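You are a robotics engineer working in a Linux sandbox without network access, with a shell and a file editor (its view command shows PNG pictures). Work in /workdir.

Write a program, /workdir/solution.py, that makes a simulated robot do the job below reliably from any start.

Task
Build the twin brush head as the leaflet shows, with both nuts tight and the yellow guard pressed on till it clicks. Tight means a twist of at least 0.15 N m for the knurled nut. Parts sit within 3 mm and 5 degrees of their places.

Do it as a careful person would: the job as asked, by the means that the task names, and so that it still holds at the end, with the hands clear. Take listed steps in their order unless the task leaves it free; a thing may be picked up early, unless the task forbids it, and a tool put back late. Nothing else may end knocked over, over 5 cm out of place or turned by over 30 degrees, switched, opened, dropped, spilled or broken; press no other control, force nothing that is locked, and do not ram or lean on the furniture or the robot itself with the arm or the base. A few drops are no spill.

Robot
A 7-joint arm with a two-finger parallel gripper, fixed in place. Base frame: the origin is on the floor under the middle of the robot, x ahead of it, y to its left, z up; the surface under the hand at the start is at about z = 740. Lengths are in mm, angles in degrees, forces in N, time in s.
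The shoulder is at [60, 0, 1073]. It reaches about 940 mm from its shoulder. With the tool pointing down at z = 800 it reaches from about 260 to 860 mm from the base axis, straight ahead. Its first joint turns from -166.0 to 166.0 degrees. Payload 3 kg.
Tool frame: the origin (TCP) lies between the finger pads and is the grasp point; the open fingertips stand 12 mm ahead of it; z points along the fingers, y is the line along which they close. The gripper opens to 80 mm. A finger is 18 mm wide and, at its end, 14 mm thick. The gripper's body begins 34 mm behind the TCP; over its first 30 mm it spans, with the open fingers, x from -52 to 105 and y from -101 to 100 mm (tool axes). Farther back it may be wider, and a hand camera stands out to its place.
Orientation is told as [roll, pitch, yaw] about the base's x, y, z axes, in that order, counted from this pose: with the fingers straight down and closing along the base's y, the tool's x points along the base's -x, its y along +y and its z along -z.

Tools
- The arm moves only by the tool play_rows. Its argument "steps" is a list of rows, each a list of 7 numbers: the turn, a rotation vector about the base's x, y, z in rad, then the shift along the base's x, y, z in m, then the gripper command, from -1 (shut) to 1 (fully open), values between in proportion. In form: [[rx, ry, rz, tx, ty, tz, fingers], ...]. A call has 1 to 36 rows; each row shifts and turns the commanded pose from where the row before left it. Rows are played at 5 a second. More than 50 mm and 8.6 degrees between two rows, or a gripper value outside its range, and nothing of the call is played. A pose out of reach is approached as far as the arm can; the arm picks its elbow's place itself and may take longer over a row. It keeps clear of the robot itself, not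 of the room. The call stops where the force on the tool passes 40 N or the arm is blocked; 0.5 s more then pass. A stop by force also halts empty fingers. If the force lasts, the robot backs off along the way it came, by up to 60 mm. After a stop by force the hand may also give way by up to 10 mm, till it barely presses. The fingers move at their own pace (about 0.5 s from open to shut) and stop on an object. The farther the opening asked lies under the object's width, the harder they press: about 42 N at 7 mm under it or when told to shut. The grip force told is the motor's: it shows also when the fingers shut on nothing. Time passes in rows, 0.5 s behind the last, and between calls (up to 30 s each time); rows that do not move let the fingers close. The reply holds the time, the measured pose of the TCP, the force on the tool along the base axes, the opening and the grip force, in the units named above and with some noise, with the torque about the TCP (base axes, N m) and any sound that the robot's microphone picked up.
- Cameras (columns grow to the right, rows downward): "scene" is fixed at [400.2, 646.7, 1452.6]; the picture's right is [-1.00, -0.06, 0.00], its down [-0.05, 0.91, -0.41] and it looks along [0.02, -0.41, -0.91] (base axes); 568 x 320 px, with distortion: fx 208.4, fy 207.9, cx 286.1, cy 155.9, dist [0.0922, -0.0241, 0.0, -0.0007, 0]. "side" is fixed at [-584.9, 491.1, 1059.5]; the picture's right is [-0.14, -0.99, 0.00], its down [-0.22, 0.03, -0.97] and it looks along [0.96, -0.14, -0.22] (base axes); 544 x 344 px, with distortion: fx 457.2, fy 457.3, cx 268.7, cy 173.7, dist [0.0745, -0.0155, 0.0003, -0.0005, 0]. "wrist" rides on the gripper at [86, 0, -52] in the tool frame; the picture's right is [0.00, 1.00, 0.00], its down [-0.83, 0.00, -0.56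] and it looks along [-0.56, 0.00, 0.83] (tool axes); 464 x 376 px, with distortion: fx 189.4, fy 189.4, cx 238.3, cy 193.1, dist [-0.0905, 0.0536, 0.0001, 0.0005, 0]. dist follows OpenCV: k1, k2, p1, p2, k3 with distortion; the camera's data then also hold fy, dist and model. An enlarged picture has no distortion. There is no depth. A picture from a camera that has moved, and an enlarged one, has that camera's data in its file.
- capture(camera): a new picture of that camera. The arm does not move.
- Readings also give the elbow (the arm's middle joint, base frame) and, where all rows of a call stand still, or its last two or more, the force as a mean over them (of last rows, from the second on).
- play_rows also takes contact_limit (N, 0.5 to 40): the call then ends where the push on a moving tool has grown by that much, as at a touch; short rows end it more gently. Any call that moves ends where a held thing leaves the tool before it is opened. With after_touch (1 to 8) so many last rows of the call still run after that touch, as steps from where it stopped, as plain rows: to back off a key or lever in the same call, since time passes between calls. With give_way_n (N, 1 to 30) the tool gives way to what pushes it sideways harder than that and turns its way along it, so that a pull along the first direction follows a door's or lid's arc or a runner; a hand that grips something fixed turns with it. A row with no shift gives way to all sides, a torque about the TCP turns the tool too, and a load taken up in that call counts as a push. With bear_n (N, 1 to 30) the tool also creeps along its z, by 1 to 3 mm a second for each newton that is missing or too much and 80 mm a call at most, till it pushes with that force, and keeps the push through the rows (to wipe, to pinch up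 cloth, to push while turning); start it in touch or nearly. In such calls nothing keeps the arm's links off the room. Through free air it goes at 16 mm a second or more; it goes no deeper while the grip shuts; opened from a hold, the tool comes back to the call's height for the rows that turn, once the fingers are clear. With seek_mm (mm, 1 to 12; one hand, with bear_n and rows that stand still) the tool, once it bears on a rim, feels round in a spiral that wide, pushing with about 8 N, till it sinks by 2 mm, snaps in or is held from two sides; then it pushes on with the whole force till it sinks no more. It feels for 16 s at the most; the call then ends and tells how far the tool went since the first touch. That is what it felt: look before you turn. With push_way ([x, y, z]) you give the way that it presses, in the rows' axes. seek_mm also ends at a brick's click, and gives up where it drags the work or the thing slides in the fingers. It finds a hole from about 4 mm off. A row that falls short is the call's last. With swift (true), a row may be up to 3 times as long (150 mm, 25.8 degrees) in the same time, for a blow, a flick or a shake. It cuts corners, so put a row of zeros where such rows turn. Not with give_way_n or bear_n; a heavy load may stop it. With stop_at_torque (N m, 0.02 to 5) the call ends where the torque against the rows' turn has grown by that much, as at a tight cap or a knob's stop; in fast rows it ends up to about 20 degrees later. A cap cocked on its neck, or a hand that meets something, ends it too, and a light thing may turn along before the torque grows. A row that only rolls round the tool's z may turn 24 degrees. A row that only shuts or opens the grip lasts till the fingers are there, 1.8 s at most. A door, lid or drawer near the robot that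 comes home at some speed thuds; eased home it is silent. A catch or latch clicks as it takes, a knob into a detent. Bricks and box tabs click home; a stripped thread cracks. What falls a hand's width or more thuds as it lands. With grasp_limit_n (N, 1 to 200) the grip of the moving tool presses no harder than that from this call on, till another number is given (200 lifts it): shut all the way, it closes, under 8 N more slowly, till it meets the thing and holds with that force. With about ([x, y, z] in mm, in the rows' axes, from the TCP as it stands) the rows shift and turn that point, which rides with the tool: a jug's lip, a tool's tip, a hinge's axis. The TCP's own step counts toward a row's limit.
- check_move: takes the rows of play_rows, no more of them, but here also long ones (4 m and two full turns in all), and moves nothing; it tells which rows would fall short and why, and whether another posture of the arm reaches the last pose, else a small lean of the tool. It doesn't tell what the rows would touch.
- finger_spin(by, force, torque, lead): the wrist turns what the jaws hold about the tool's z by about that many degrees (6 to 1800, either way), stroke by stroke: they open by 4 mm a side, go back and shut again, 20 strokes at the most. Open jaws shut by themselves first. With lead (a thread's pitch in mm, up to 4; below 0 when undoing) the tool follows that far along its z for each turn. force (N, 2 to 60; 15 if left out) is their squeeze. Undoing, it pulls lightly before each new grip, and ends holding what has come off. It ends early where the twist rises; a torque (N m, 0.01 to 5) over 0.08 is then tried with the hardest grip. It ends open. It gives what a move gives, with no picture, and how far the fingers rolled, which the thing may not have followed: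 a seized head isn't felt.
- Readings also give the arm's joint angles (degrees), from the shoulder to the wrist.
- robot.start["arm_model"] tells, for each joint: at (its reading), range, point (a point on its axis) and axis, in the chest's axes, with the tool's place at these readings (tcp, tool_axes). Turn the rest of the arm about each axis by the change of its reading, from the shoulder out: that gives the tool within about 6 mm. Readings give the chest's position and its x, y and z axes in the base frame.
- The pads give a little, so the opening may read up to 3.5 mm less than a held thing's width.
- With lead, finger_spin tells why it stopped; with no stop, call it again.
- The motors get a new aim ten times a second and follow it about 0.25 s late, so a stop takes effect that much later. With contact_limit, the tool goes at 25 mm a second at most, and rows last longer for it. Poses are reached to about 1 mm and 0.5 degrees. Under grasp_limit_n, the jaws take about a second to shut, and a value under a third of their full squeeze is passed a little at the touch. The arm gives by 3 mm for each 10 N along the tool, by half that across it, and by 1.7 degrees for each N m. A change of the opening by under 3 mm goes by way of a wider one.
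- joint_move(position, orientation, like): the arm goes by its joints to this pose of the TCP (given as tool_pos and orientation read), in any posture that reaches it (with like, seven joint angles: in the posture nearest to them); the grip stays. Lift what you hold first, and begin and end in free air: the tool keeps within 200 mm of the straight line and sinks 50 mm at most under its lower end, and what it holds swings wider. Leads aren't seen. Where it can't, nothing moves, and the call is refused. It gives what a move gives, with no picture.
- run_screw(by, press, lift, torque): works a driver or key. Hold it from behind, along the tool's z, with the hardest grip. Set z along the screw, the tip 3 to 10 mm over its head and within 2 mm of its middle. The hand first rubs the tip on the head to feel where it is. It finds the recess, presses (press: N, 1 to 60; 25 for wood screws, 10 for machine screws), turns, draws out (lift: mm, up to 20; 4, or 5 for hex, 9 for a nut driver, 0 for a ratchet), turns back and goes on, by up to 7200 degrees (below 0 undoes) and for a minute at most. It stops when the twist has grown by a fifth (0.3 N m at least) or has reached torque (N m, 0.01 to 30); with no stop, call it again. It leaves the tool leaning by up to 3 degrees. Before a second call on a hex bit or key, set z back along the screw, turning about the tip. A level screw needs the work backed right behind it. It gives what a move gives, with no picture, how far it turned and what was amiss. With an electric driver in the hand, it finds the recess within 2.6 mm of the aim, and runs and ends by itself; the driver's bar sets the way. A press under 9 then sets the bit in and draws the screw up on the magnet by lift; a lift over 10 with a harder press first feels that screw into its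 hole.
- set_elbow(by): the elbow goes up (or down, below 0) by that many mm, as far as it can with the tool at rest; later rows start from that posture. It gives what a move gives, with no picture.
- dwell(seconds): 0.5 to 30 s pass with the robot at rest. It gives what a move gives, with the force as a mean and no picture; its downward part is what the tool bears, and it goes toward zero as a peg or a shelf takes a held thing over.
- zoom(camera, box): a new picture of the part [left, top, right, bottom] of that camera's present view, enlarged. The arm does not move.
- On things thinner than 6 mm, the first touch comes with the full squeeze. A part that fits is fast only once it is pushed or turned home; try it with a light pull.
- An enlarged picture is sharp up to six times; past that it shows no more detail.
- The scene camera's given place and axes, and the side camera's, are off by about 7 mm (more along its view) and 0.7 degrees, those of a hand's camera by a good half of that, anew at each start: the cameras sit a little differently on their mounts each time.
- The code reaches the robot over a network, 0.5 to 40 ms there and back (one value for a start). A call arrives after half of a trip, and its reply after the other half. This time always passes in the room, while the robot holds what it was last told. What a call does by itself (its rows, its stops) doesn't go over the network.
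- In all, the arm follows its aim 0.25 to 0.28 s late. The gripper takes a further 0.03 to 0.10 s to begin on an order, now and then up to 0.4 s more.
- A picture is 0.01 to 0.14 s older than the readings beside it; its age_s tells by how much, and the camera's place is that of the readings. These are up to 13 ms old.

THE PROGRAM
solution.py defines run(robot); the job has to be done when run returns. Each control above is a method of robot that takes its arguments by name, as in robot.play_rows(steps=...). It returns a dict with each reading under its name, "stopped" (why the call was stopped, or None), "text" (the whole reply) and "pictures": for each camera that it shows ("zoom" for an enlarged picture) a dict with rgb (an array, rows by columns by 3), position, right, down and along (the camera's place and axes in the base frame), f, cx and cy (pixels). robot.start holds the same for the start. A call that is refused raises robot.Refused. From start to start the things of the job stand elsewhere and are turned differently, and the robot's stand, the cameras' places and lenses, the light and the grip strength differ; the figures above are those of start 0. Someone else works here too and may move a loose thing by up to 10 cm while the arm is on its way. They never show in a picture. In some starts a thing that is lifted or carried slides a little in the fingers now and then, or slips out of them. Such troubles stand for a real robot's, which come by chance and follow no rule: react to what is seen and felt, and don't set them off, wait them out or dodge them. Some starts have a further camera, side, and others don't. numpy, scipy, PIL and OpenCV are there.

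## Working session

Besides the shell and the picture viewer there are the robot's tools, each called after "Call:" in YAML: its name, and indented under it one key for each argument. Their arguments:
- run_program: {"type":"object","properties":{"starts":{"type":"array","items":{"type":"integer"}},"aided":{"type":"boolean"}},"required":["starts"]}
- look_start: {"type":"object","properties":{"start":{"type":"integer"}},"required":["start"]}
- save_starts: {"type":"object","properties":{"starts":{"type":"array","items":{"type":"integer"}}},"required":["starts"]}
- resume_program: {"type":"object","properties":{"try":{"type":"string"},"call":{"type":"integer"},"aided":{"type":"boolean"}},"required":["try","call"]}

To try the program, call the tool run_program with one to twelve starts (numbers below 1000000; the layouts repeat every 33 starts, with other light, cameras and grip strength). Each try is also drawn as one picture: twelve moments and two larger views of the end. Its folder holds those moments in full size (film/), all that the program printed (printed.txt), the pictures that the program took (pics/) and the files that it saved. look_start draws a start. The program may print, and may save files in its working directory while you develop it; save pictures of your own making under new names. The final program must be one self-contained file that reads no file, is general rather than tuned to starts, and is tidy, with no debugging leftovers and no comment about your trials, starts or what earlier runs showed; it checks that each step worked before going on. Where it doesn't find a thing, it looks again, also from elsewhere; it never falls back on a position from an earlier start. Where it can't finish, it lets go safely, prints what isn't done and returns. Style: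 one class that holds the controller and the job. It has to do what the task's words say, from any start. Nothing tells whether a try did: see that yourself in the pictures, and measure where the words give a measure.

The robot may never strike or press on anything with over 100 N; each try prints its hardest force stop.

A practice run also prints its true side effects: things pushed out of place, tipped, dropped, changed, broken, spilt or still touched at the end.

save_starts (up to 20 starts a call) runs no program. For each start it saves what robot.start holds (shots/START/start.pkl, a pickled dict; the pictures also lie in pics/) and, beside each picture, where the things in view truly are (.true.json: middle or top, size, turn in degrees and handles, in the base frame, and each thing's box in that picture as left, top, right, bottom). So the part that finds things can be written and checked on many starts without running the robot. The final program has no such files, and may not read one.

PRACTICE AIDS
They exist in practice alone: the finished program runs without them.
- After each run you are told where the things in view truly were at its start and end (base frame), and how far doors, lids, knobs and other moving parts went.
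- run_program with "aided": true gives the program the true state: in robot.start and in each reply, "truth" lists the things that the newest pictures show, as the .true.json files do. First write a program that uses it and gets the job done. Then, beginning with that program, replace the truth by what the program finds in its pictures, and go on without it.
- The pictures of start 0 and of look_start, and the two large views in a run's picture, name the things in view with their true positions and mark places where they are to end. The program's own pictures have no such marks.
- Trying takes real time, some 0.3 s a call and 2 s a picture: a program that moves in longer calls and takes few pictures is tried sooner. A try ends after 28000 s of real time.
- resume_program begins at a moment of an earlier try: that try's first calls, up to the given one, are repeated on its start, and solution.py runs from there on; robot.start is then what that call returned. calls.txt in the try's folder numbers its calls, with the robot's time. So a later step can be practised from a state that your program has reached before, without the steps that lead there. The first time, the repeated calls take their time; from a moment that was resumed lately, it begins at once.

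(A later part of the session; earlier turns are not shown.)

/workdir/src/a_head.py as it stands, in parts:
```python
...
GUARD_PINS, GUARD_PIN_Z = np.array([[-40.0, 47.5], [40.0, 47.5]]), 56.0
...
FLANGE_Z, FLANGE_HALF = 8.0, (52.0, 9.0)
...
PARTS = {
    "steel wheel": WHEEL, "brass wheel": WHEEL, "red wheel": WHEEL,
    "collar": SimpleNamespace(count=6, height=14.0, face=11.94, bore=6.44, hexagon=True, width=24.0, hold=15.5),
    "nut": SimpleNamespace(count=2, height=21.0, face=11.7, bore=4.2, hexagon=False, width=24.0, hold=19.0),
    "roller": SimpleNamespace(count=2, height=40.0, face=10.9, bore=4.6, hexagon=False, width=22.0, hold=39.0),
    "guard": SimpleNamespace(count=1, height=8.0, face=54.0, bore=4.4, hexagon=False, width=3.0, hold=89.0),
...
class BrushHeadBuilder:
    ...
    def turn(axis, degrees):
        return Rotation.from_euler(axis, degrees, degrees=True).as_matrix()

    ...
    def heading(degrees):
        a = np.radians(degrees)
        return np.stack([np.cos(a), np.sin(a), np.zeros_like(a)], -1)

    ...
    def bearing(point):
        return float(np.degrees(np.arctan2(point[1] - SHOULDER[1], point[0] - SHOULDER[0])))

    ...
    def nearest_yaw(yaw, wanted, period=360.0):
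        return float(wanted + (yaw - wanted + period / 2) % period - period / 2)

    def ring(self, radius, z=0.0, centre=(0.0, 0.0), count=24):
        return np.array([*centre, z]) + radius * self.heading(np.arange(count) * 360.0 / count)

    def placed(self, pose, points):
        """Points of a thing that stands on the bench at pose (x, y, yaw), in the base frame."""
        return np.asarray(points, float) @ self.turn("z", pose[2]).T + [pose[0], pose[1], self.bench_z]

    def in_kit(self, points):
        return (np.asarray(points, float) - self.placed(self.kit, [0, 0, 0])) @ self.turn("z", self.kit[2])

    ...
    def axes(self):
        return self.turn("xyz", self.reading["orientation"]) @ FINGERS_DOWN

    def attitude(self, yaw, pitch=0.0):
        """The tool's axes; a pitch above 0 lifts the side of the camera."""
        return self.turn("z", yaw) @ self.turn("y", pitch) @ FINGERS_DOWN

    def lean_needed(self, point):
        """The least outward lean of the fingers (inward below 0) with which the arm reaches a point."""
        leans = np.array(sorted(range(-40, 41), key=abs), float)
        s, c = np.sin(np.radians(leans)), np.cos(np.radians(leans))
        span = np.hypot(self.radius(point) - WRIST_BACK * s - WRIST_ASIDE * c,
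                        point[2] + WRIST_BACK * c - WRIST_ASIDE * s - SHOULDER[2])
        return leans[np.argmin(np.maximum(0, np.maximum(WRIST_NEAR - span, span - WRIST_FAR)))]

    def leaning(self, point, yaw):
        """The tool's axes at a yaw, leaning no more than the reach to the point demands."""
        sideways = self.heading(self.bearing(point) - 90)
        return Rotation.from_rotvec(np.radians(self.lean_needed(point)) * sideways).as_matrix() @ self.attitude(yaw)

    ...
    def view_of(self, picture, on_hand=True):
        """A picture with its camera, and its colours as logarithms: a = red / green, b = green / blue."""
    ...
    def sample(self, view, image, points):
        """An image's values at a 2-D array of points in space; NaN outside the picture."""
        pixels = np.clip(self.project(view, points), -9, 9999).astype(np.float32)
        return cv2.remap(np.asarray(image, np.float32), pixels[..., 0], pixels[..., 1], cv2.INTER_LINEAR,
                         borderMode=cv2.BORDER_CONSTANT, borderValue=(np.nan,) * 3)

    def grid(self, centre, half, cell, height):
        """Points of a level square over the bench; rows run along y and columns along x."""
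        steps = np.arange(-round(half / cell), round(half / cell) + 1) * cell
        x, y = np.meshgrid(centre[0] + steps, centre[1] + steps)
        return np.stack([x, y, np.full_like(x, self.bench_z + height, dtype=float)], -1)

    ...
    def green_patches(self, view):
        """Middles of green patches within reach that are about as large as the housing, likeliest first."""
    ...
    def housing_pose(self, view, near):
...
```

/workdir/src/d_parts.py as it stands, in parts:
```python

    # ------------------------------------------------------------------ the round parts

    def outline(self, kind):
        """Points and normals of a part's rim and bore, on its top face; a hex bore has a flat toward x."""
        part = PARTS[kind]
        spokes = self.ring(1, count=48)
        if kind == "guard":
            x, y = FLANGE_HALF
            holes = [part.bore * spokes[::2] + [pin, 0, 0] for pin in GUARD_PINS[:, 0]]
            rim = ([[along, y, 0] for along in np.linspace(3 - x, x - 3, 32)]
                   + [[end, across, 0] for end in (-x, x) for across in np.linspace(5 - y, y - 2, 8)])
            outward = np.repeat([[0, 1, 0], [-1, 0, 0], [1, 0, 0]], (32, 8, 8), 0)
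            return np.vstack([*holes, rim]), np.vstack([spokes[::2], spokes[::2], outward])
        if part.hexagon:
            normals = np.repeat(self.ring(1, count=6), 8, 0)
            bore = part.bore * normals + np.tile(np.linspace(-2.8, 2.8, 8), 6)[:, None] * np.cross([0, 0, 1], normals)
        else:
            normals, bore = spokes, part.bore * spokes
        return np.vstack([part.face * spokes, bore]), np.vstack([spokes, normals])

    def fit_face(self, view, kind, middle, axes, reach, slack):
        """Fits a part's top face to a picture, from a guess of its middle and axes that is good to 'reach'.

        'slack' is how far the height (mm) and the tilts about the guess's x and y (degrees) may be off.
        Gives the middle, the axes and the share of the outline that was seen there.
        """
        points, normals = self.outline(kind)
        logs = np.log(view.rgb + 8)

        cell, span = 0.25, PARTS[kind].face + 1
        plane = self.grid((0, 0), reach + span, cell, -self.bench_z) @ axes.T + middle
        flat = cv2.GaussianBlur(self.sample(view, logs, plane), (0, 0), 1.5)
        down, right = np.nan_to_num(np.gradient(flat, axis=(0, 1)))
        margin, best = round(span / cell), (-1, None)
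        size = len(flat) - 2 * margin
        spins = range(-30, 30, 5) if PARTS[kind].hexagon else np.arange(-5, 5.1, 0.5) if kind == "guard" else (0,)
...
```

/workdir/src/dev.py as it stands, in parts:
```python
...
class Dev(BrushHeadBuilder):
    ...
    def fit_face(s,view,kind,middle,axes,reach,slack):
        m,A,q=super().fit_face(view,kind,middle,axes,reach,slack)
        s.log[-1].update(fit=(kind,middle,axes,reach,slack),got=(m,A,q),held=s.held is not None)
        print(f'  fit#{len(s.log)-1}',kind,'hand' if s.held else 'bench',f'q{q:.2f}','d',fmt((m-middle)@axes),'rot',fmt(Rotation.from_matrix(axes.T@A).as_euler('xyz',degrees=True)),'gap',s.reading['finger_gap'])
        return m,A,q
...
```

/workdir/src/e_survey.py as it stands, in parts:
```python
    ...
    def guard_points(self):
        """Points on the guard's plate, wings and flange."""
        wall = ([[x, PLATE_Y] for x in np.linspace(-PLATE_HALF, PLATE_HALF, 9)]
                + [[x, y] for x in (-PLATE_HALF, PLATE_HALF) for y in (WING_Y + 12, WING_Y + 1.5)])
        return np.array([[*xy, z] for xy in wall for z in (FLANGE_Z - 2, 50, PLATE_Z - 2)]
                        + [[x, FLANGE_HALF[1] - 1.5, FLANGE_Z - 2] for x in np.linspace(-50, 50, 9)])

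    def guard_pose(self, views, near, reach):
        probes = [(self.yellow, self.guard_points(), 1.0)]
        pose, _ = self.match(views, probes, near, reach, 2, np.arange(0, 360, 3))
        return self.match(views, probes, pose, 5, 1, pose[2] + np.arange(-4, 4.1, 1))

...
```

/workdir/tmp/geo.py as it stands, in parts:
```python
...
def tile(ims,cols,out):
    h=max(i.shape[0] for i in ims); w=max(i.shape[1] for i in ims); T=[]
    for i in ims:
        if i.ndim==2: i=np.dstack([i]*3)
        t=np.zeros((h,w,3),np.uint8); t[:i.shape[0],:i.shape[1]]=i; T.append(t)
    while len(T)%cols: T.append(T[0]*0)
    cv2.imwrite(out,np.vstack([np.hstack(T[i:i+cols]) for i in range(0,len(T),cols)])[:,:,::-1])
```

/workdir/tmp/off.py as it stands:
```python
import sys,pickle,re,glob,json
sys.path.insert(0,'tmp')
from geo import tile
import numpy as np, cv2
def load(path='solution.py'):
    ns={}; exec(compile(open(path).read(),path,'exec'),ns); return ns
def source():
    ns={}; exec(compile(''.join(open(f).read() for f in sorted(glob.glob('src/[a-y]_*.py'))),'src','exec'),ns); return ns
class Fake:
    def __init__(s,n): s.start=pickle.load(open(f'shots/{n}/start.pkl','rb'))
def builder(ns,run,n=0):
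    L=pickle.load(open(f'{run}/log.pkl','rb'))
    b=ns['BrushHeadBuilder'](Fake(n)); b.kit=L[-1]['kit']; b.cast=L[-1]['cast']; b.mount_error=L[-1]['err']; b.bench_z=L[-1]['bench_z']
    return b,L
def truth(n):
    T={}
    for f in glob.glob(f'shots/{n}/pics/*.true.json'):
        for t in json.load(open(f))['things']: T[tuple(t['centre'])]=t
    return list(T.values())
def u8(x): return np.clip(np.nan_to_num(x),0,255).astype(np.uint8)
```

View /workdir/tmp/v.png

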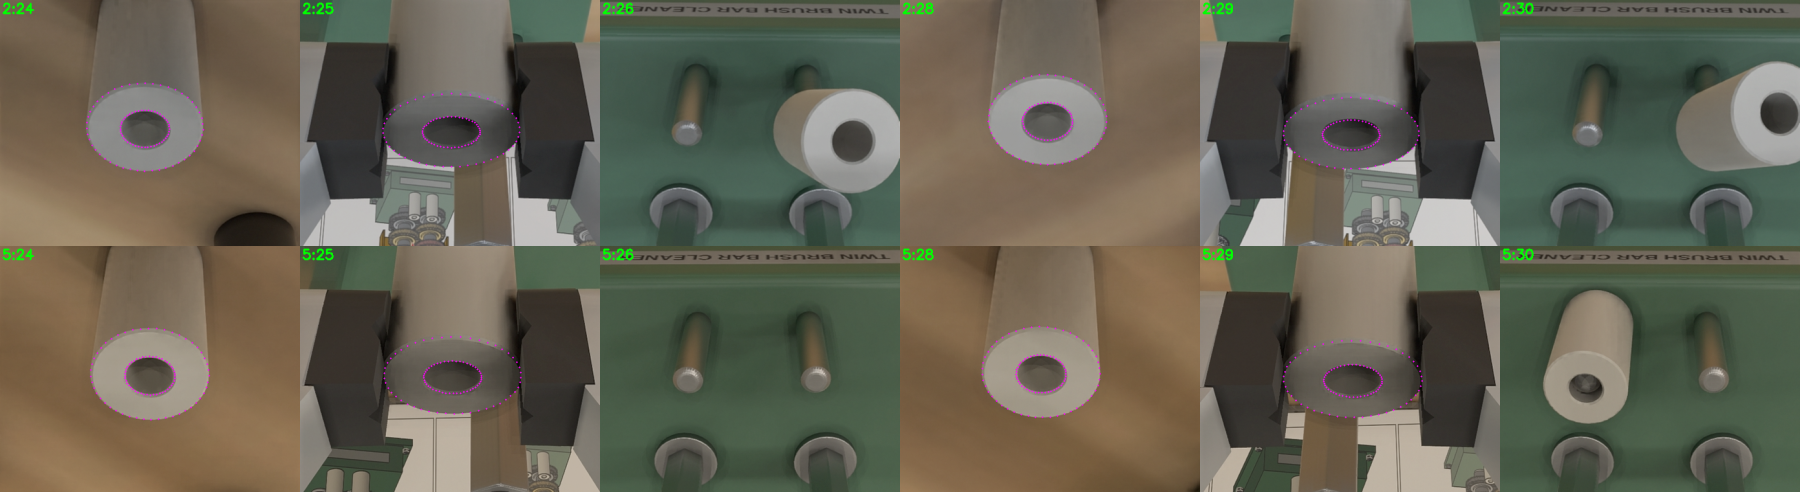

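```bash
cd /workdir && cat > tmp/prof.py <<'E'
import sys,time; sys.path.insert(0,'tmp')
from off import *
ns=source(); np.set_printoptions(suppress=True,linewidth=200,precision=2)
ims=[]
for run,idx in (('runs/014_start2',(24,25)),('runs/014_start7',(24,25)),('runs/013_start0',(1,2))):
  b,L=builder(ns,run)
  for i in idx:
    l=L[i]; kind,c,A0,reach,sl=l['fit']; b.reading=l['reading']; v=b.view_of(l['pic'])
    A0=b.turn('z',l['reading']['orientation'][2])
    m,A,q=b.fit_face(v,kind,c,A0,reach,np.array([.02,.1,.1]))
    print(kind,l['held'],(m-c)@A0,q)
    r,t=np.meshgrid(np.arange(2.5,13.5,.025),np.arange(0,360,1.5))
    P=m+(r[...,None]*b.heading(t))@A.T
    im=np.log(np.nan_to_num(b.sample(v,v.rgb,P)).mean(2)+8); im=cv2.GaussianBlur(im,(0,0),2); g=np.gradient(im,axis=1)
    im=np.dstack([u8(128+np.sign(g)*np.sqrt(abs(g))*800)]*3)
    for k in range(3,14): im[::8,int((k-2.5)/.025)]=(255,0,0)
    ims.append(im)
tile(ims,2,'tmp/v.png')
E
python3 tmp/prof.py
```

```text
roller False [ 0.77 -0.94  0.  ] 0.5208333333333334
roller True [ 0.22  0.23 -0.  ] 0.4895833333333333
roller False [-0.73 -0.31  0.  ] 0.5625
roller True [-0.39 -0.35 -0.  ] 0.3854166666666667
nut False [-0.24  1.41  0.  ] 0.5208333333333334
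nut True [ 0.68 -0.25  0.  ] 0.5520833333333334
```

View /workdir/tmp/v.png

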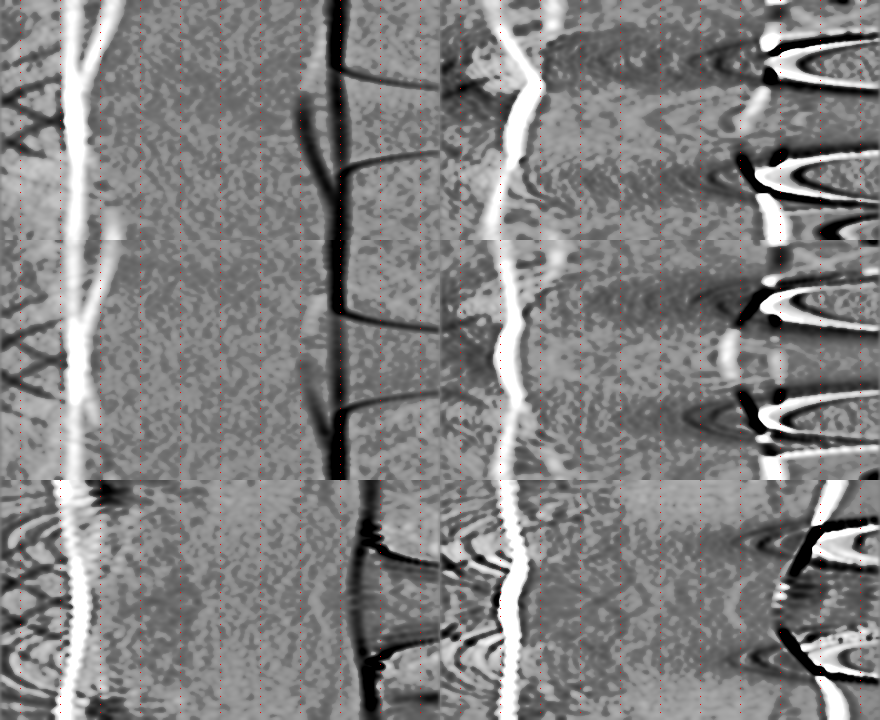

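```bash
cd /workdir && python3 - <<'E'
s=open('src/d_parts.py').read()
a=s.index('    def outline'); b=s.index('    def fit_face')
s=s[:a]+'''    def outline(self, kind, sight=(0.0, 0.0, 1.0)):
        """Points and normals of the edges of a part's face, as seen from a direction; a hex bore has a flat toward x."""
        part = PARTS[kind]
        spokes = self.ring(1, count=48)
        if kind == "guard":
            x, y = FLANGE_HALF
            holes = [part.bore * spokes[::2] + [pin, 0, 0] for pin in GUARD_PINS[:, 0]]
            rim = ([[along, y, 0] for along in np.linspace(3 - x, x - 3, 32)]
                   + [[end, across, 0] for end in (-x, x) for across in np.linspace(5 - y, y - 2, 8)])
            outward = np.repeat([[0, 1, 0], [-1, 0, 0], [1, 0, 0]], (32, 8, 8), 0)
            return np.vstack([*holes, rim]), np.vstack([spokes[::2], spokes[::2], outward])
        if part.hexagon:
            normals = np.repeat(self.ring(1, count=6), 8, 0)
            bore = part.bore * normals + np.tile(np.linspace(-2.8, 2.8, 8), 6)[:, None] * np.cross([0, 0, 1], normals)
            return np.vstack([part.face * spokes, bore]), np.vstack([spokes, normals])
        slant, (outer, inner) = (spokes @ sight / sight[2])[:, None], part.chamfers
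        rim = np.where(np.abs(slant + 0.3) < 0.7, part.face * spokes - [0, 0, outer], (part.face - outer) * spokes)
        bore = np.where(slant < 1, part.bore * spokes - [0, 0, inner], (part.bore + inner) * spokes)
        return np.vstack([rim, bore]), np.vstack([spokes, spokes])

'''+s[b:]
s=s.replace("points, normals = self.outline(kind)\n","points, normals = self.outline(kind, (view.place - middle) @ axes)\n")
s=s.replace("# ------------------------------------------------------------------ the round parts","# ------------------------------------------------------------------ measuring a part")
open('src/d_parts.py','w').write(s)
s=open('src/a_head.py').read()
s=s.replace("face=11.7, bore=4.2, hexagon=False,","face=12.0, bore=4.4, chamfers=(0.5, 0.0), hexagon=False,").replace("face=10.9, bore=4.6, hexagon=False,","face=11.0, bore=4.4, chamfers=(0.5, 0.5), hexagon=False,")
open('src/a_head.py','w').write(s)
E
cat > tmp/t8.py <<'E'
import sys,time; sys.path.insert(0,'tmp')
from off import *
from scipy.optimize import minimize
ns=source(); np.set_printoptions(suppress=True,linewidth=200,precision=2)
kind=sys.argv[1]; D=[]
for run in sys.argv[2:]:
  b,L=builder(ns,run)
  for i,l in enumerate(L):
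    if 'fit' in l and l['fit'][0]==kind and l['got'][2]>.3: D.append((b,l,b.view_of(l['pic'])))
P=ns['PARTS'][kind]
def ev(show=False):
    Q=[]
    for b,l,v in D:
        _,c,A0,reach,sl=l['fit']; m,A,q=b.fit_face(v,kind,c,A0,reach,sl); Q.append(q)
        if show: print(l['held'],f'q{q:.2f}',(m-c)@A0,ns['Rotation'].from_matrix(A0.T@A).as_euler('xyz',degrees=True))
    return np.mean(Q)
ev(True)
if kind=='nut':
  for f,bo,ch in [(12,4.4,(.5,.2)),(12,4.3,(.5,.2)),(12,4.4,(.3,.0)),(11.9,4.4,(.3,.1)),(12,4.2,(.5,.3)),(12,4.4,(.7,.1)),(11.9,4.3,(.5,.1))]:
    P.face,P.bore,P.chamfers=f,bo,ch; print(f,bo,ch); ev(True)
E
python3 tmp/t8.py roller runs/014_*; python3 tmp/t8.py nut runs/013_*
```

```text
False q0.90 [ 1.2  -0.1   0.08] [-0.   -0.05  0.  ]
True q0.95 [ 1.5  -0.34  0.45] [-0.06 -0.27 -0.  ]
False q0.98 [-0.22 -0.66  0.06] [ 0.01 -0.04  0.  ]
True q0.95 [ 0.6  -0.39 -0.09] [-0.29 -0.2  -0.  ]
False q0.97 [ 1.21 -1.02 -0.01] [ 0.02  0.   -0.  ]
True q0.98 [ 0.93  0.47 -0.16] [-0.69 -0.04  0.  ]
False q1.00 [-1.59 -1.26 -0.1 ] [-0.01  0.07 -0.  ]
True q0.93 [ 1.11  0.33 -0.48] [-0.05  0.09 -0.  ]
False q0.94 [ 1.04 -0.2   0.03] [ 0.   -0.02  0.  ]
True q0.91 [ 0.63 -0.01 -0.23] [-0.27 -0.12  0.  ]
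False q0.93 [ 0.32 -1.82 -0.01] [ 0.    0.02 -0.  ]
True q0.93 [ 0.9   0.31 -0.01] [ 0.02 -0.12  0.  ]
False q0.86 [-0.37 -0.31 -0.02] [-0.01 -0.    0.  ]
True q0.93 [ 1.09 -0.33 -0.48] [0.32 0.1  0.  ]
False q0.98 [-0.35  0.31 -0.03] [0.   0.02 0.  ]
True q0.96 [ 1.49 -0.01 -0.21] [-1.02 -0.16 -0.  ]
False q0.71 [-0.23  1.41 -0.03] [ 0.01 -0.    0.  ]
True q0.62 [ 0.8  -0.15  0.13] [-0.07 -1.17  0.  ]
False q0.66 [ 0.08 -1.37 -0.01] [ 0.01 -0.03  0.  ]
True q0.57 [ 1.   -0.23 -0.65] [ 0.12 -1.47 -0.  ]
12 4.4 (0.5, 0.2)
False q0.91 [-0.15  1.4  -0.04] [ 0.02 -0.01  0.  ]
True q0.74 [ 0.63 -0.17  0.31] [-0.23 -0.7  -0.  ]
False q0.82 [ 0.08 -1.39 -0.03] [-0.   -0.01  0.  ]
True q0.70 [ 0.58 -0.28 -0.34] [-0.01 -0.86  0.  ]
12 4.3 (0.5, 0.2)
False q0.89 [-0.22  1.4   0.  ] [ 0.01 -0.02  0.  ]
True q0.75 [ 0.37 -0.19  0.4 ] [-0.22 -0.8   0.  ]
False q0.81 [ 0.06 -1.37  0.  ] [ 0.   -0.02  0.  ]
True q0.74 [ 0.28 -0.3  -0.23] [ 0.01 -0.96  0.  ]
12 4.4 (0.3, 0.0)
False q0.72 [-0.33  1.39 -0.04] [ 0.01 -0.02 -0.  ]
True q0.60 [ 1.88 -0.14 -0.52] [-0.09 -1.34  0.  ]
False q0.64 [-0.12 -1.41 -0.02] [ 0.01 -0.02  0.  ]
True q0.58 [ 1.86 -0.24 -1.21] [ 0.08 -1.69 -0.  ]
11.9 4.4 (0.3, 0.1)
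False q0.82 [-0.15  1.41 -0.06] [-0.    0.01 -0.  ]
True q0.69 [ 1.23 -0.15 -0.08] [-0.15 -0.9  -0.  ]
False q0.74 [ 0.18 -1.38 -0.06] [ 0.    0.01 -0.  ]
True q0.65 [ 1.29 -0.25 -0.8 ] [ 0.08 -1.16  0.  ]
12 4.2 (0.5, 0.3)
False q0.77 [-0.18  1.38  0.06] [ 0.01 -0.08 -0.  ]
True q0.88 [-0.03 -0.2   0.65] [-0.2 -0.6  0. ]
False q0.69 [ 0.1  -1.31  0.06] [-0.   -0.08  0.  ]
True q0.86 [-0.08 -0.3   0.  ] [-0.02 -0.76  0.  ]
12 4.4 (0.7, 0.1)
False q0.78 [-0.35  1.4   0.  ] [ 0.01 -0.    0.  ]
True q0.72 [-0.62 -0.21  1.01] [-0.23 -0.86 -0.  ]
False q0.74 [-0.1  -1.4  -0.01] [-0.02  0.01 -0.  ]
True q0.64 [-0.29 -0.27  0.14] [ 0.02 -1.18  0.  ]
11.9 4.3 (0.5, 0.1)
False q0.80 [-0.34  1.39  0.03] [ 0.01 -0.01  0.  ]
True q0.66 [-0.06 -0.19  0.62] [-0.14 -1.07  0.  ]
False q0.73 [-0.1  -1.37  0.05] [-0.01 -0.01 -0.  ]
True q0.65 [ 0.06 -0.28 -0.13] [ 0.08 -1.33 -0.  ]
```

```bash
cd /workdir && sed -i 's/face=12.0, bore=4.4, chamfers=(0.5, 0.0)/face=12.0, bore=4.27, chamfers=(0.5, 0.27)/' src/a_head.py && cat > tmp/t9.py <<'E'
import sys,time; sys.path.insert(0,'tmp')
from off import *
ns=source(); np.set_printoptions(suppress=True,linewidth=200,precision=2)
for run in sys.argv[1:]:
  b,L=builder(ns,run); T=np.array([t['centre'] for t in truth(int(run.split('start')[1])%33)]); last=None
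  for i,l in enumerate(L):
    if 'fit' in l and l['fit'][0]!='guard' and l['got'][2]>.3:
        kind,c,A0,reach,sl=l['fit']; b.reading=l['reading']; v=b.view_of(l['pic'])
        if not l['held']:
            m,A,q=b.fit_face(v,kind,c,A0,reach,sl); m2,_,_=b.fit_face(v,kind,c,A0,reach,np.array([9,.3,.3]))
            t=T[np.argmin(np.linalg.norm(T[:,:2]-m[:2],axis=1))]; t=np.r_[t[:2],740+ns['PARTS'][kind].height]
            print(run[-2:],kind[:6],'err(tool)',(m-t)@b.axes,'free z',(m2-t)@b.axes,end=' ')
        else:
            m,A,q=b.fit_face(v,kind,c,A0,reach,sl); print('hand',(m-b.pos)@b.axes, 'exp',(c-b.pos)@b.axes)
E
python3 tmp/t9.py runs/014_* runs/012_start0
```

```text
t0 roller err(tool) [-0.16  0.95 -0.59] free z [ 0.13  0.95 -0.96] hand [-1.53 -0.34 -1.55] exp [-0.03  0.   -1.09]
t0 roller err(tool) [-3.52 49.75 -0.74] free z [-3.33 49.75 -0.98] hand [-0.47 -0.39 -1.81] exp [ 0.13 -0.   -1.9 ]
t2 roller err(tool) [-1.13  0.09 -0.38] free z [-1.16  0.09 -0.35] hand [-0.94  0.47 -0.21] exp [-0.01 -0.   -0.36]
t2 roller err(tool) [ 0.38 -0.58 -0.29] free z [ 0.08 -0.59  0.05] hand [-1.51  0.33  0.28] exp [-0.4 -0.  -0.2]
t5 roller err(tool) [-0.34  0.73 -0.53] free z [-0.25  0.73 -0.62] hand [-1.39 -0.01  0.35] exp [-0.76  0.    0.11]
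t5 roller err(tool) [-0.24 -0.12 -0.48] free z [-0.29 -0.12 -0.42] hand [-0.98  0.31 -0.06] exp [-0.08  0.   -0.08]
t7 roller err(tool) [ 0.05 -0.01  0.  ] free z [-0.   -0.01  0.07] hand [-1.82 -0.33 -1.  ] exp [-0.73 -0.   -1.49]
t7 roller err(tool) [-0.04  0.51  0.02] free z [-0.13  0.52  0.14] hand [-1.66 -0.01  0.01] exp [-0.18  0.   -0.2 ]
t0 steel  err(tool) [ 0.33  0.04 -0.4 ] free z [-0.    0.05  0.01] hand [-0.78  0.1   2.03] exp [-0.88 -0.    2.2 ]
t0 collar err(tool) [-0.44 -0.32 -0.53] free z [-0.4  -0.32 -0.57] hand [ 1.3  -0.22  0.11] exp [ 0.89 -0.    0.47]
t0 collar err(tool) [-0.01 -0.77 -0.48] free z [-0.18 -0.77 -0.27] hand [-0.33 -0.15  0.31] exp [-1.1  -0.    0.53]
t0 steel  err(tool) [50.96 36.67 -0.65] free z [51.2  36.68 -0.93] hand [-0.05  0.02  1.58] exp [-0.07 -0.    1.64]
t0 brass  err(tool) [ 0.51  0.17 -0.52] free z [ 0.51  0.17 -0.51] hand [0.65 0.04 2.08] exp [0.58 0.   2.78]
t0 collar err(tool) [ 0.12 -0.23 -0.59] free z [ 0.3  -0.23 -0.81] hand [ 0.08 -0.4   2.14] exp [0.12 0.   2.31]
t0 collar err(tool) [-0.6  -0.27 -0.46] free z [-0.77 -0.27 -0.26] hand [-1.81 -0.18  1.49] exp [-1.93 -0.    1.84]
t0 brass  err(tool) [ 0.01 -0.39 -0.53] free z [ 0.05 -0.39 -0.58] hand [-0.04  0.05  0.8 ] exp [0.64 0.   0.97]
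t0 red wh err(tool) [-0.05 -0.47 -0.52] free z [-0.03 -0.47 -0.55] hand [ 0.63 -0.26  1.66] exp [0.5  0.   2.07]
t0 collar err(tool) [-0.01 -0.11 -0.5 ] free z [-0.06 -0.11 -0.43] hand [0.35 0.26 0.64] exp [-0.3  0.   1.2]
t0 collar err(tool) [ 0.23  0.01 -0.5 ] free z [ 0.19  0.01 -0.46] hand [-0.36 -0.05  1.55] exp [0.02 0.   1.7 ]
t0 red wh err(tool) [ 0.3   0.13 -0.54] free z [ 0.35  0.13 -0.6 ] hand [1.47 0.19 1.65] exp [1.18 0.   1.66]
```

```bash
cd /workdir && cat > tmp/t10.py <<'E'
import sys,time; sys.path.insert(0,'tmp')
from off import *
ns=source(); np.set_printoptions(suppress=True,linewidth=200,precision=1)
b,L=builder(ns,'runs/012_start0'); LAY=ns['LAYERS']
for l in L:
    if l['tag'][:4]!='seat': continue
    lev,x=int(l['tag'].split()[1]),float(l['tag'].split()[2]); v=b.view_of(l['pic']); out=[]
    for k,z in ((LAY[lev][x>0],0),(LAY[min(lev+1,5)][x>0],14),(LAY[lev][x>0],-4),(LAY[lev][x>0],-14)):
        c=b.placed(b.kit,[x,0,42.7+14*lev+14+z]); A0=b.turn('z',b.kit[2])
        m,A,q=b.fit_face(v,k,c,A0,3,np.array([.3,.3,.3])); out.append(f'{k[:6]:6} q{q:.2f} {((m-c)@A0)[:2]}'.ljust(26))
    print(*out)
E
python3 tmp/t10.py
```

```text
steel  q0.64 [-0.3  0.4]   collar q0.20 [ 2.4 -1.4]   steel  q0.47 [-0.3  2.2]   steel  q0.19 [-0.1  1.7]  
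collar q0.62 [-0.  -0.4]   steel  q0.28 [ 0.1 -3.7]   collar q0.46 [0.1 1.5]     collar q0.41 [-0.1 -0.3]  
collar q0.64 [ 0.1 -0.1]   brass  q0.31 [ 0.4 -3.7]   collar q0.30 [0.  1.9]     collar q0.33 [0.1 0.1]    
steel  q0.60 [-0.1  0.6]   collar q0.18 [ 2.6 -1.5]   steel  q0.48 [-0.   2.5]   steel  q0.25 [-0.1  2.6]  
brass  q0.68 [0.3 0.4]     collar q0.24 [-3.  -3.1]   brass  q0.44 [0.3 2.4]     brass  q0.21 [0.3 3.2]    
collar q0.61 [ 0.1 -0.1]   brass  q0.33 [ 0.4 -2.1]   collar q0.40 [0.3 2.2]     collar q0.42 [0.1 0.1]    
collar q0.69 [-0.2  0.2]   red wh q0.31 [ 0.4 -3. ]   collar q0.42 [-0.6  2.6]   collar q0.40 [-0.3  0.4]  
brass  q0.61 [0.1 0.1]     collar q0.30 [-0.3 -2.9]   brass  q0.47 [0.1 2.5]     brass  q0.18 [-0.2  3. ]  
red wh q0.72 [ 0.2 -0.1]   collar q0.32 [ 1.5 -0.5]   red wh q0.45 [0.3 2.5]     red wh q0.21 [-2.6 -3.3]  
collar q0.74 [0.1 0.1]     red wh q0.35 [ 0.6 -1.8]   collar q0.46 [0.1 2.8]     collar q0.41 [0.  0.4]    
collar q0.65 [ 0.2 -0. ]   collar q0.22 [1. 3.]       collar q0.41 [0.2 3. ]     collar q0.46 [0.1 0.1]    
red wh q0.82 [0.1 0.3]     red wh q0.34 [ 3.3 -2.2]   red wh q0.38 [0.1 3.3]     red wh q0.24 [ 2.6 -0.6]  
```

```bash
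cd /workdir && cat > tmp/t11.py <<'E'
import sys,time; sys.path.insert(0,'tmp')
from off import *
np.set_printoptions(suppress=True,precision=0,linewidth=160)
ns=source(); HB=ns['HAND_BODY']
for n in range(20):
    f=Fake(n); b=ns['BrushHeadBuilder'](f)
    V=[b.view_of(p,k=='wrist') for k,p in f.start['pictures'].items() if k=='scene']
    pts=b.grid((400,0),900,5,50)
    seen=b.seen(V,b.deep_yellow,pts); heap=cv2.GaussianBlur(seen.min(0).filled(0),(0,0),5)
    g,sc=b.guard_pose(V,pts[np.unravel_index(heap.argmax(),heap.shape)],90)
    G=b.placed(g,b.guard_points()); T=truth(n); out=[]
    R=[np.array(t['centre']) for t in T if 'roller' in t['name']]
    for t in T:
        p=np.array(t['centre']); p[2]=756; lean=b.lean_needed(p); best=(-1,0)
        for turn in range(-95,196,5):
            if abs(lean*np.sin(np.radians(turn)))>9 or lean*np.cos(np.radians(turn))>14: continue
            yaw=b.bearing(p)+turn; axes=b.leaning(p,yaw)
            O=np.vstack([G]+[r+b.ring(11) for r in R if abs(lean)>10 and np.hypot(*(r-p)[:2])>5])
            x,y,_=((O-p+45*axes[:,2])@b.attitude(yaw)).T
            gap=np.min([np.hypot(np.maximum(np.maximum(lo-x,x-hi),0),np.maximum(np.abs(y)-h,0)) for lo,hi,h in HB])
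            best=max(best,(gap,turn))
        if best[0]<25 or abs(lean)>3: out.append(f"{t['name'].split()[-1]} lean{lean:.0f} gap{min(best[0],99):.0f} dG{np.linalg.norm((G-p)[:,:2],axis=1).min():.0f}")
    print(n,'; '.join(out))
E
python3 tmp/t11.py
```

```text
0 nut lean0 gap24 dG72
1 wheel lean7 gap99 dG529; collar lean30 gap66 dG139
2 
3 collar lean7 gap62 dG118; nut lean37 gap8 dG82
4 collar lean0 gap0 dG50; wheel lean23 gap99 dG457; collar lean-14 gap52 dG284; collar lean0 gap7 dG52
5 
6 
7 
8 wheel lean22 gap99 dG304; wheel lean10 gap99 dG419
9 collar lean0 gap25 dG68; collar lean0 gap10 dG58
10 collar lean-13 gap99 dG355
11 wheel lean9 gap99 dG479; collar lean0 gap21 dG59
12 wheel lean0 gap12 dG63
13 collar lean0 gap20 dG70; collar lean0 gap5 dG38
14 wheel lean5 gap99 dG380
15 nut lean0 gap25 dG64
16 wheel lean5 gap99 dG353; collar lean0 gap20 dG59
17 collar lean0 gap5 dG43; wheel lean20 gap99 dG596; wheel lean9 gap99 dG459
18 collar lean0 gap4 dG34; wheel lean12 gap99 dG446; nut lean0 gap0 dG31; nut lean0 gap22 dG67
19 
```

```bash
cd /workdir && cat > tmp/t12.py <<'E'
import sys,time; sys.path.insert(0,'tmp')
from off import *
np.set_printoptions(suppress=True,precision=0,linewidth=160)
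ns=source(); HB=ns['HAND_BODY']; IM=[]
for n in range(20):
    f=Fake(n); b=ns['BrushHeadBuilder'](f)
    V=[b.view_of(p,k=='wrist') for k,p in f.start['pictures'].items() if k=='scene']
    pts=b.grid((400,0),900,5,50)
    seen=b.seen(V,b.deep_yellow,pts); heap=cv2.GaussianBlur(seen.min(0).filled(0),(0,0),5)
    g,sc=b.guard_pose(V,pts[np.unravel_index(heap.argmax(),heap.shape)],90)
    near=b.green_patches(V[0])
    if not near: print(n,'none'); continue
    k,s=max((b.housing_pose(V[0],p) for p in near[:2]),key=lambda x:x[1]); b.kit=k
    O=b.placed(k,np.vstack([b.ring(28.5,0,xy) for xy in ns['SPINDLES']])); out=[]
    for flip in (180,0):
        p=b.placed(g,[-8,-10.5,89]); yaw=g[2]+flip
        x,y,_=((O-p)@b.attitude(yaw)).T
        gap=np.min([np.hypot(np.maximum(np.maximum(lo-x,x-hi),0),np.maximum(np.abs(y)-h,0)) for lo,hi,h in HB])
        out.append(f'flip{flip} turn{b.nearest_yaw(yaw-b.bearing(p),50):.0f} gap{gap:.0f}')
    print(n,k,f'{s:.1f} rel{b.nearest_yaw(k[2]-b.bearing(k),-90):.0f}','guard in kit',b.in_kit(g*[1,1,0])[:2],round((g[2]-k[2])%360),out)
E
python3 tmp/t12.py
```

```text
0 [358. 511. 315.] 2.6 rel-105 guard in kit [235.  57.] 254 ['flip180 turn-9 gap95', 'flip0 turn171 gap95']
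1 [422. 419. 312.] 1.0 rel-98 guard in kit [215. 133.] 24 ['flip180 turn126 gap140', 'flip0 turn-54 gap88']
2 [347. 512. 315.] 2.7 rel-106 guard in kit [163.   4.] 56 ['flip180 turn147 gap27', 'flip0 turn-33 gap27']
3 [376. 507.   0.] 2.5 rel-58 guard in kit [267.  -3.] 238 ['flip180 turn17 gap118', 'flip0 turn197 gap118']
4 [498. 307. 270.] 1.8 rel-124 guard in kit [198.  92.] 178 ['flip180 turn-102 gap71', 'flip0 turn78 gap125']
5 [639. 125. 270.] 1.2 rel-102 guard in kit [390. 163.] 353 ['flip180 turn102 gap299', 'flip0 turn-78 gap249']
6 [ 433. -314.  224.] 2.3 rel-95 guard in kit [317. 287.] 18 ['flip180 turn128 gap314', 'flip0 turn-52 gap258']
7 [ 512. -342.  223.] 2.0 rel-100 guard in kit [354. 165.] 3 ['flip180 turn112 gap273', 'flip0 turn-68 gap217']
8 [348. 581. 314.] 2.6 rel-110 guard in kit [133. 115.] 168 ['flip180 turn-108 gap54', 'flip0 turn72 gap54']
9 [418. 355. 316.] 1.1 rel-89 guard in kit [287.  40.] 302 ['flip180 turn59 gap123', 'flip0 turn-121 gap123']
10 [ 494. -199.  270.] 1.9 rel-66 guard in kit [191. -39.] 306 ['flip180 turn80 gap72', 'flip0 turn-100 gap34']
11 [658. 160. 271.] 1.6 rel-104 guard in kit [259.  77.] 64 ['flip180 turn164 gap138', 'flip0 turn-16 gap131']
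12 [540. 219. 270.] 1.5 rel-114 guard in kit [ -15. -110.] 341 ['flip180 turn37 gap0', 'flip0 turn217 gap0']
13 [421. 582. 315.] 2.6 rel-103 guard in kit [186. -18.] 218 ['flip180 turn-49 gap37', 'flip0 turn131 gap74']
14 [317. 540. 315.] 2.6 rel-110 guard in kit [164.  -5.] 355 ['flip180 turn80 gap50', 'flip0 turn-100 gap0']
15 [400. 434. 315.] 2.5 rel-97 guard in kit [245.  76.] 195 ['flip180 turn-59 gap107', 'flip0 turn121 gap159']
16 [ 618. -306.  224.] 1.6 rel-107 guard in kit [188. 105.] 336 ['flip180 turn65 gap64', 'flip0 turn-115 gap64']
17 [409. 509. 316.] 2.4 rel-100 guard in kit [285. 214.] 242 ['flip180 turn-16 gap200', 'flip0 turn164 gap256']
18 [488. 441. 315.] 2.0 rel-91 guard in kit [204.  26.] 187 ['flip180 turn-66 gap56', 'flip0 turn114 gap108']
19 [801. 132.  22.] 1.9 rel12 guard in kit [-430.  -93.] 272 ['flip180 turn133 gap294', 'flip0 turn-47 gap294']
```

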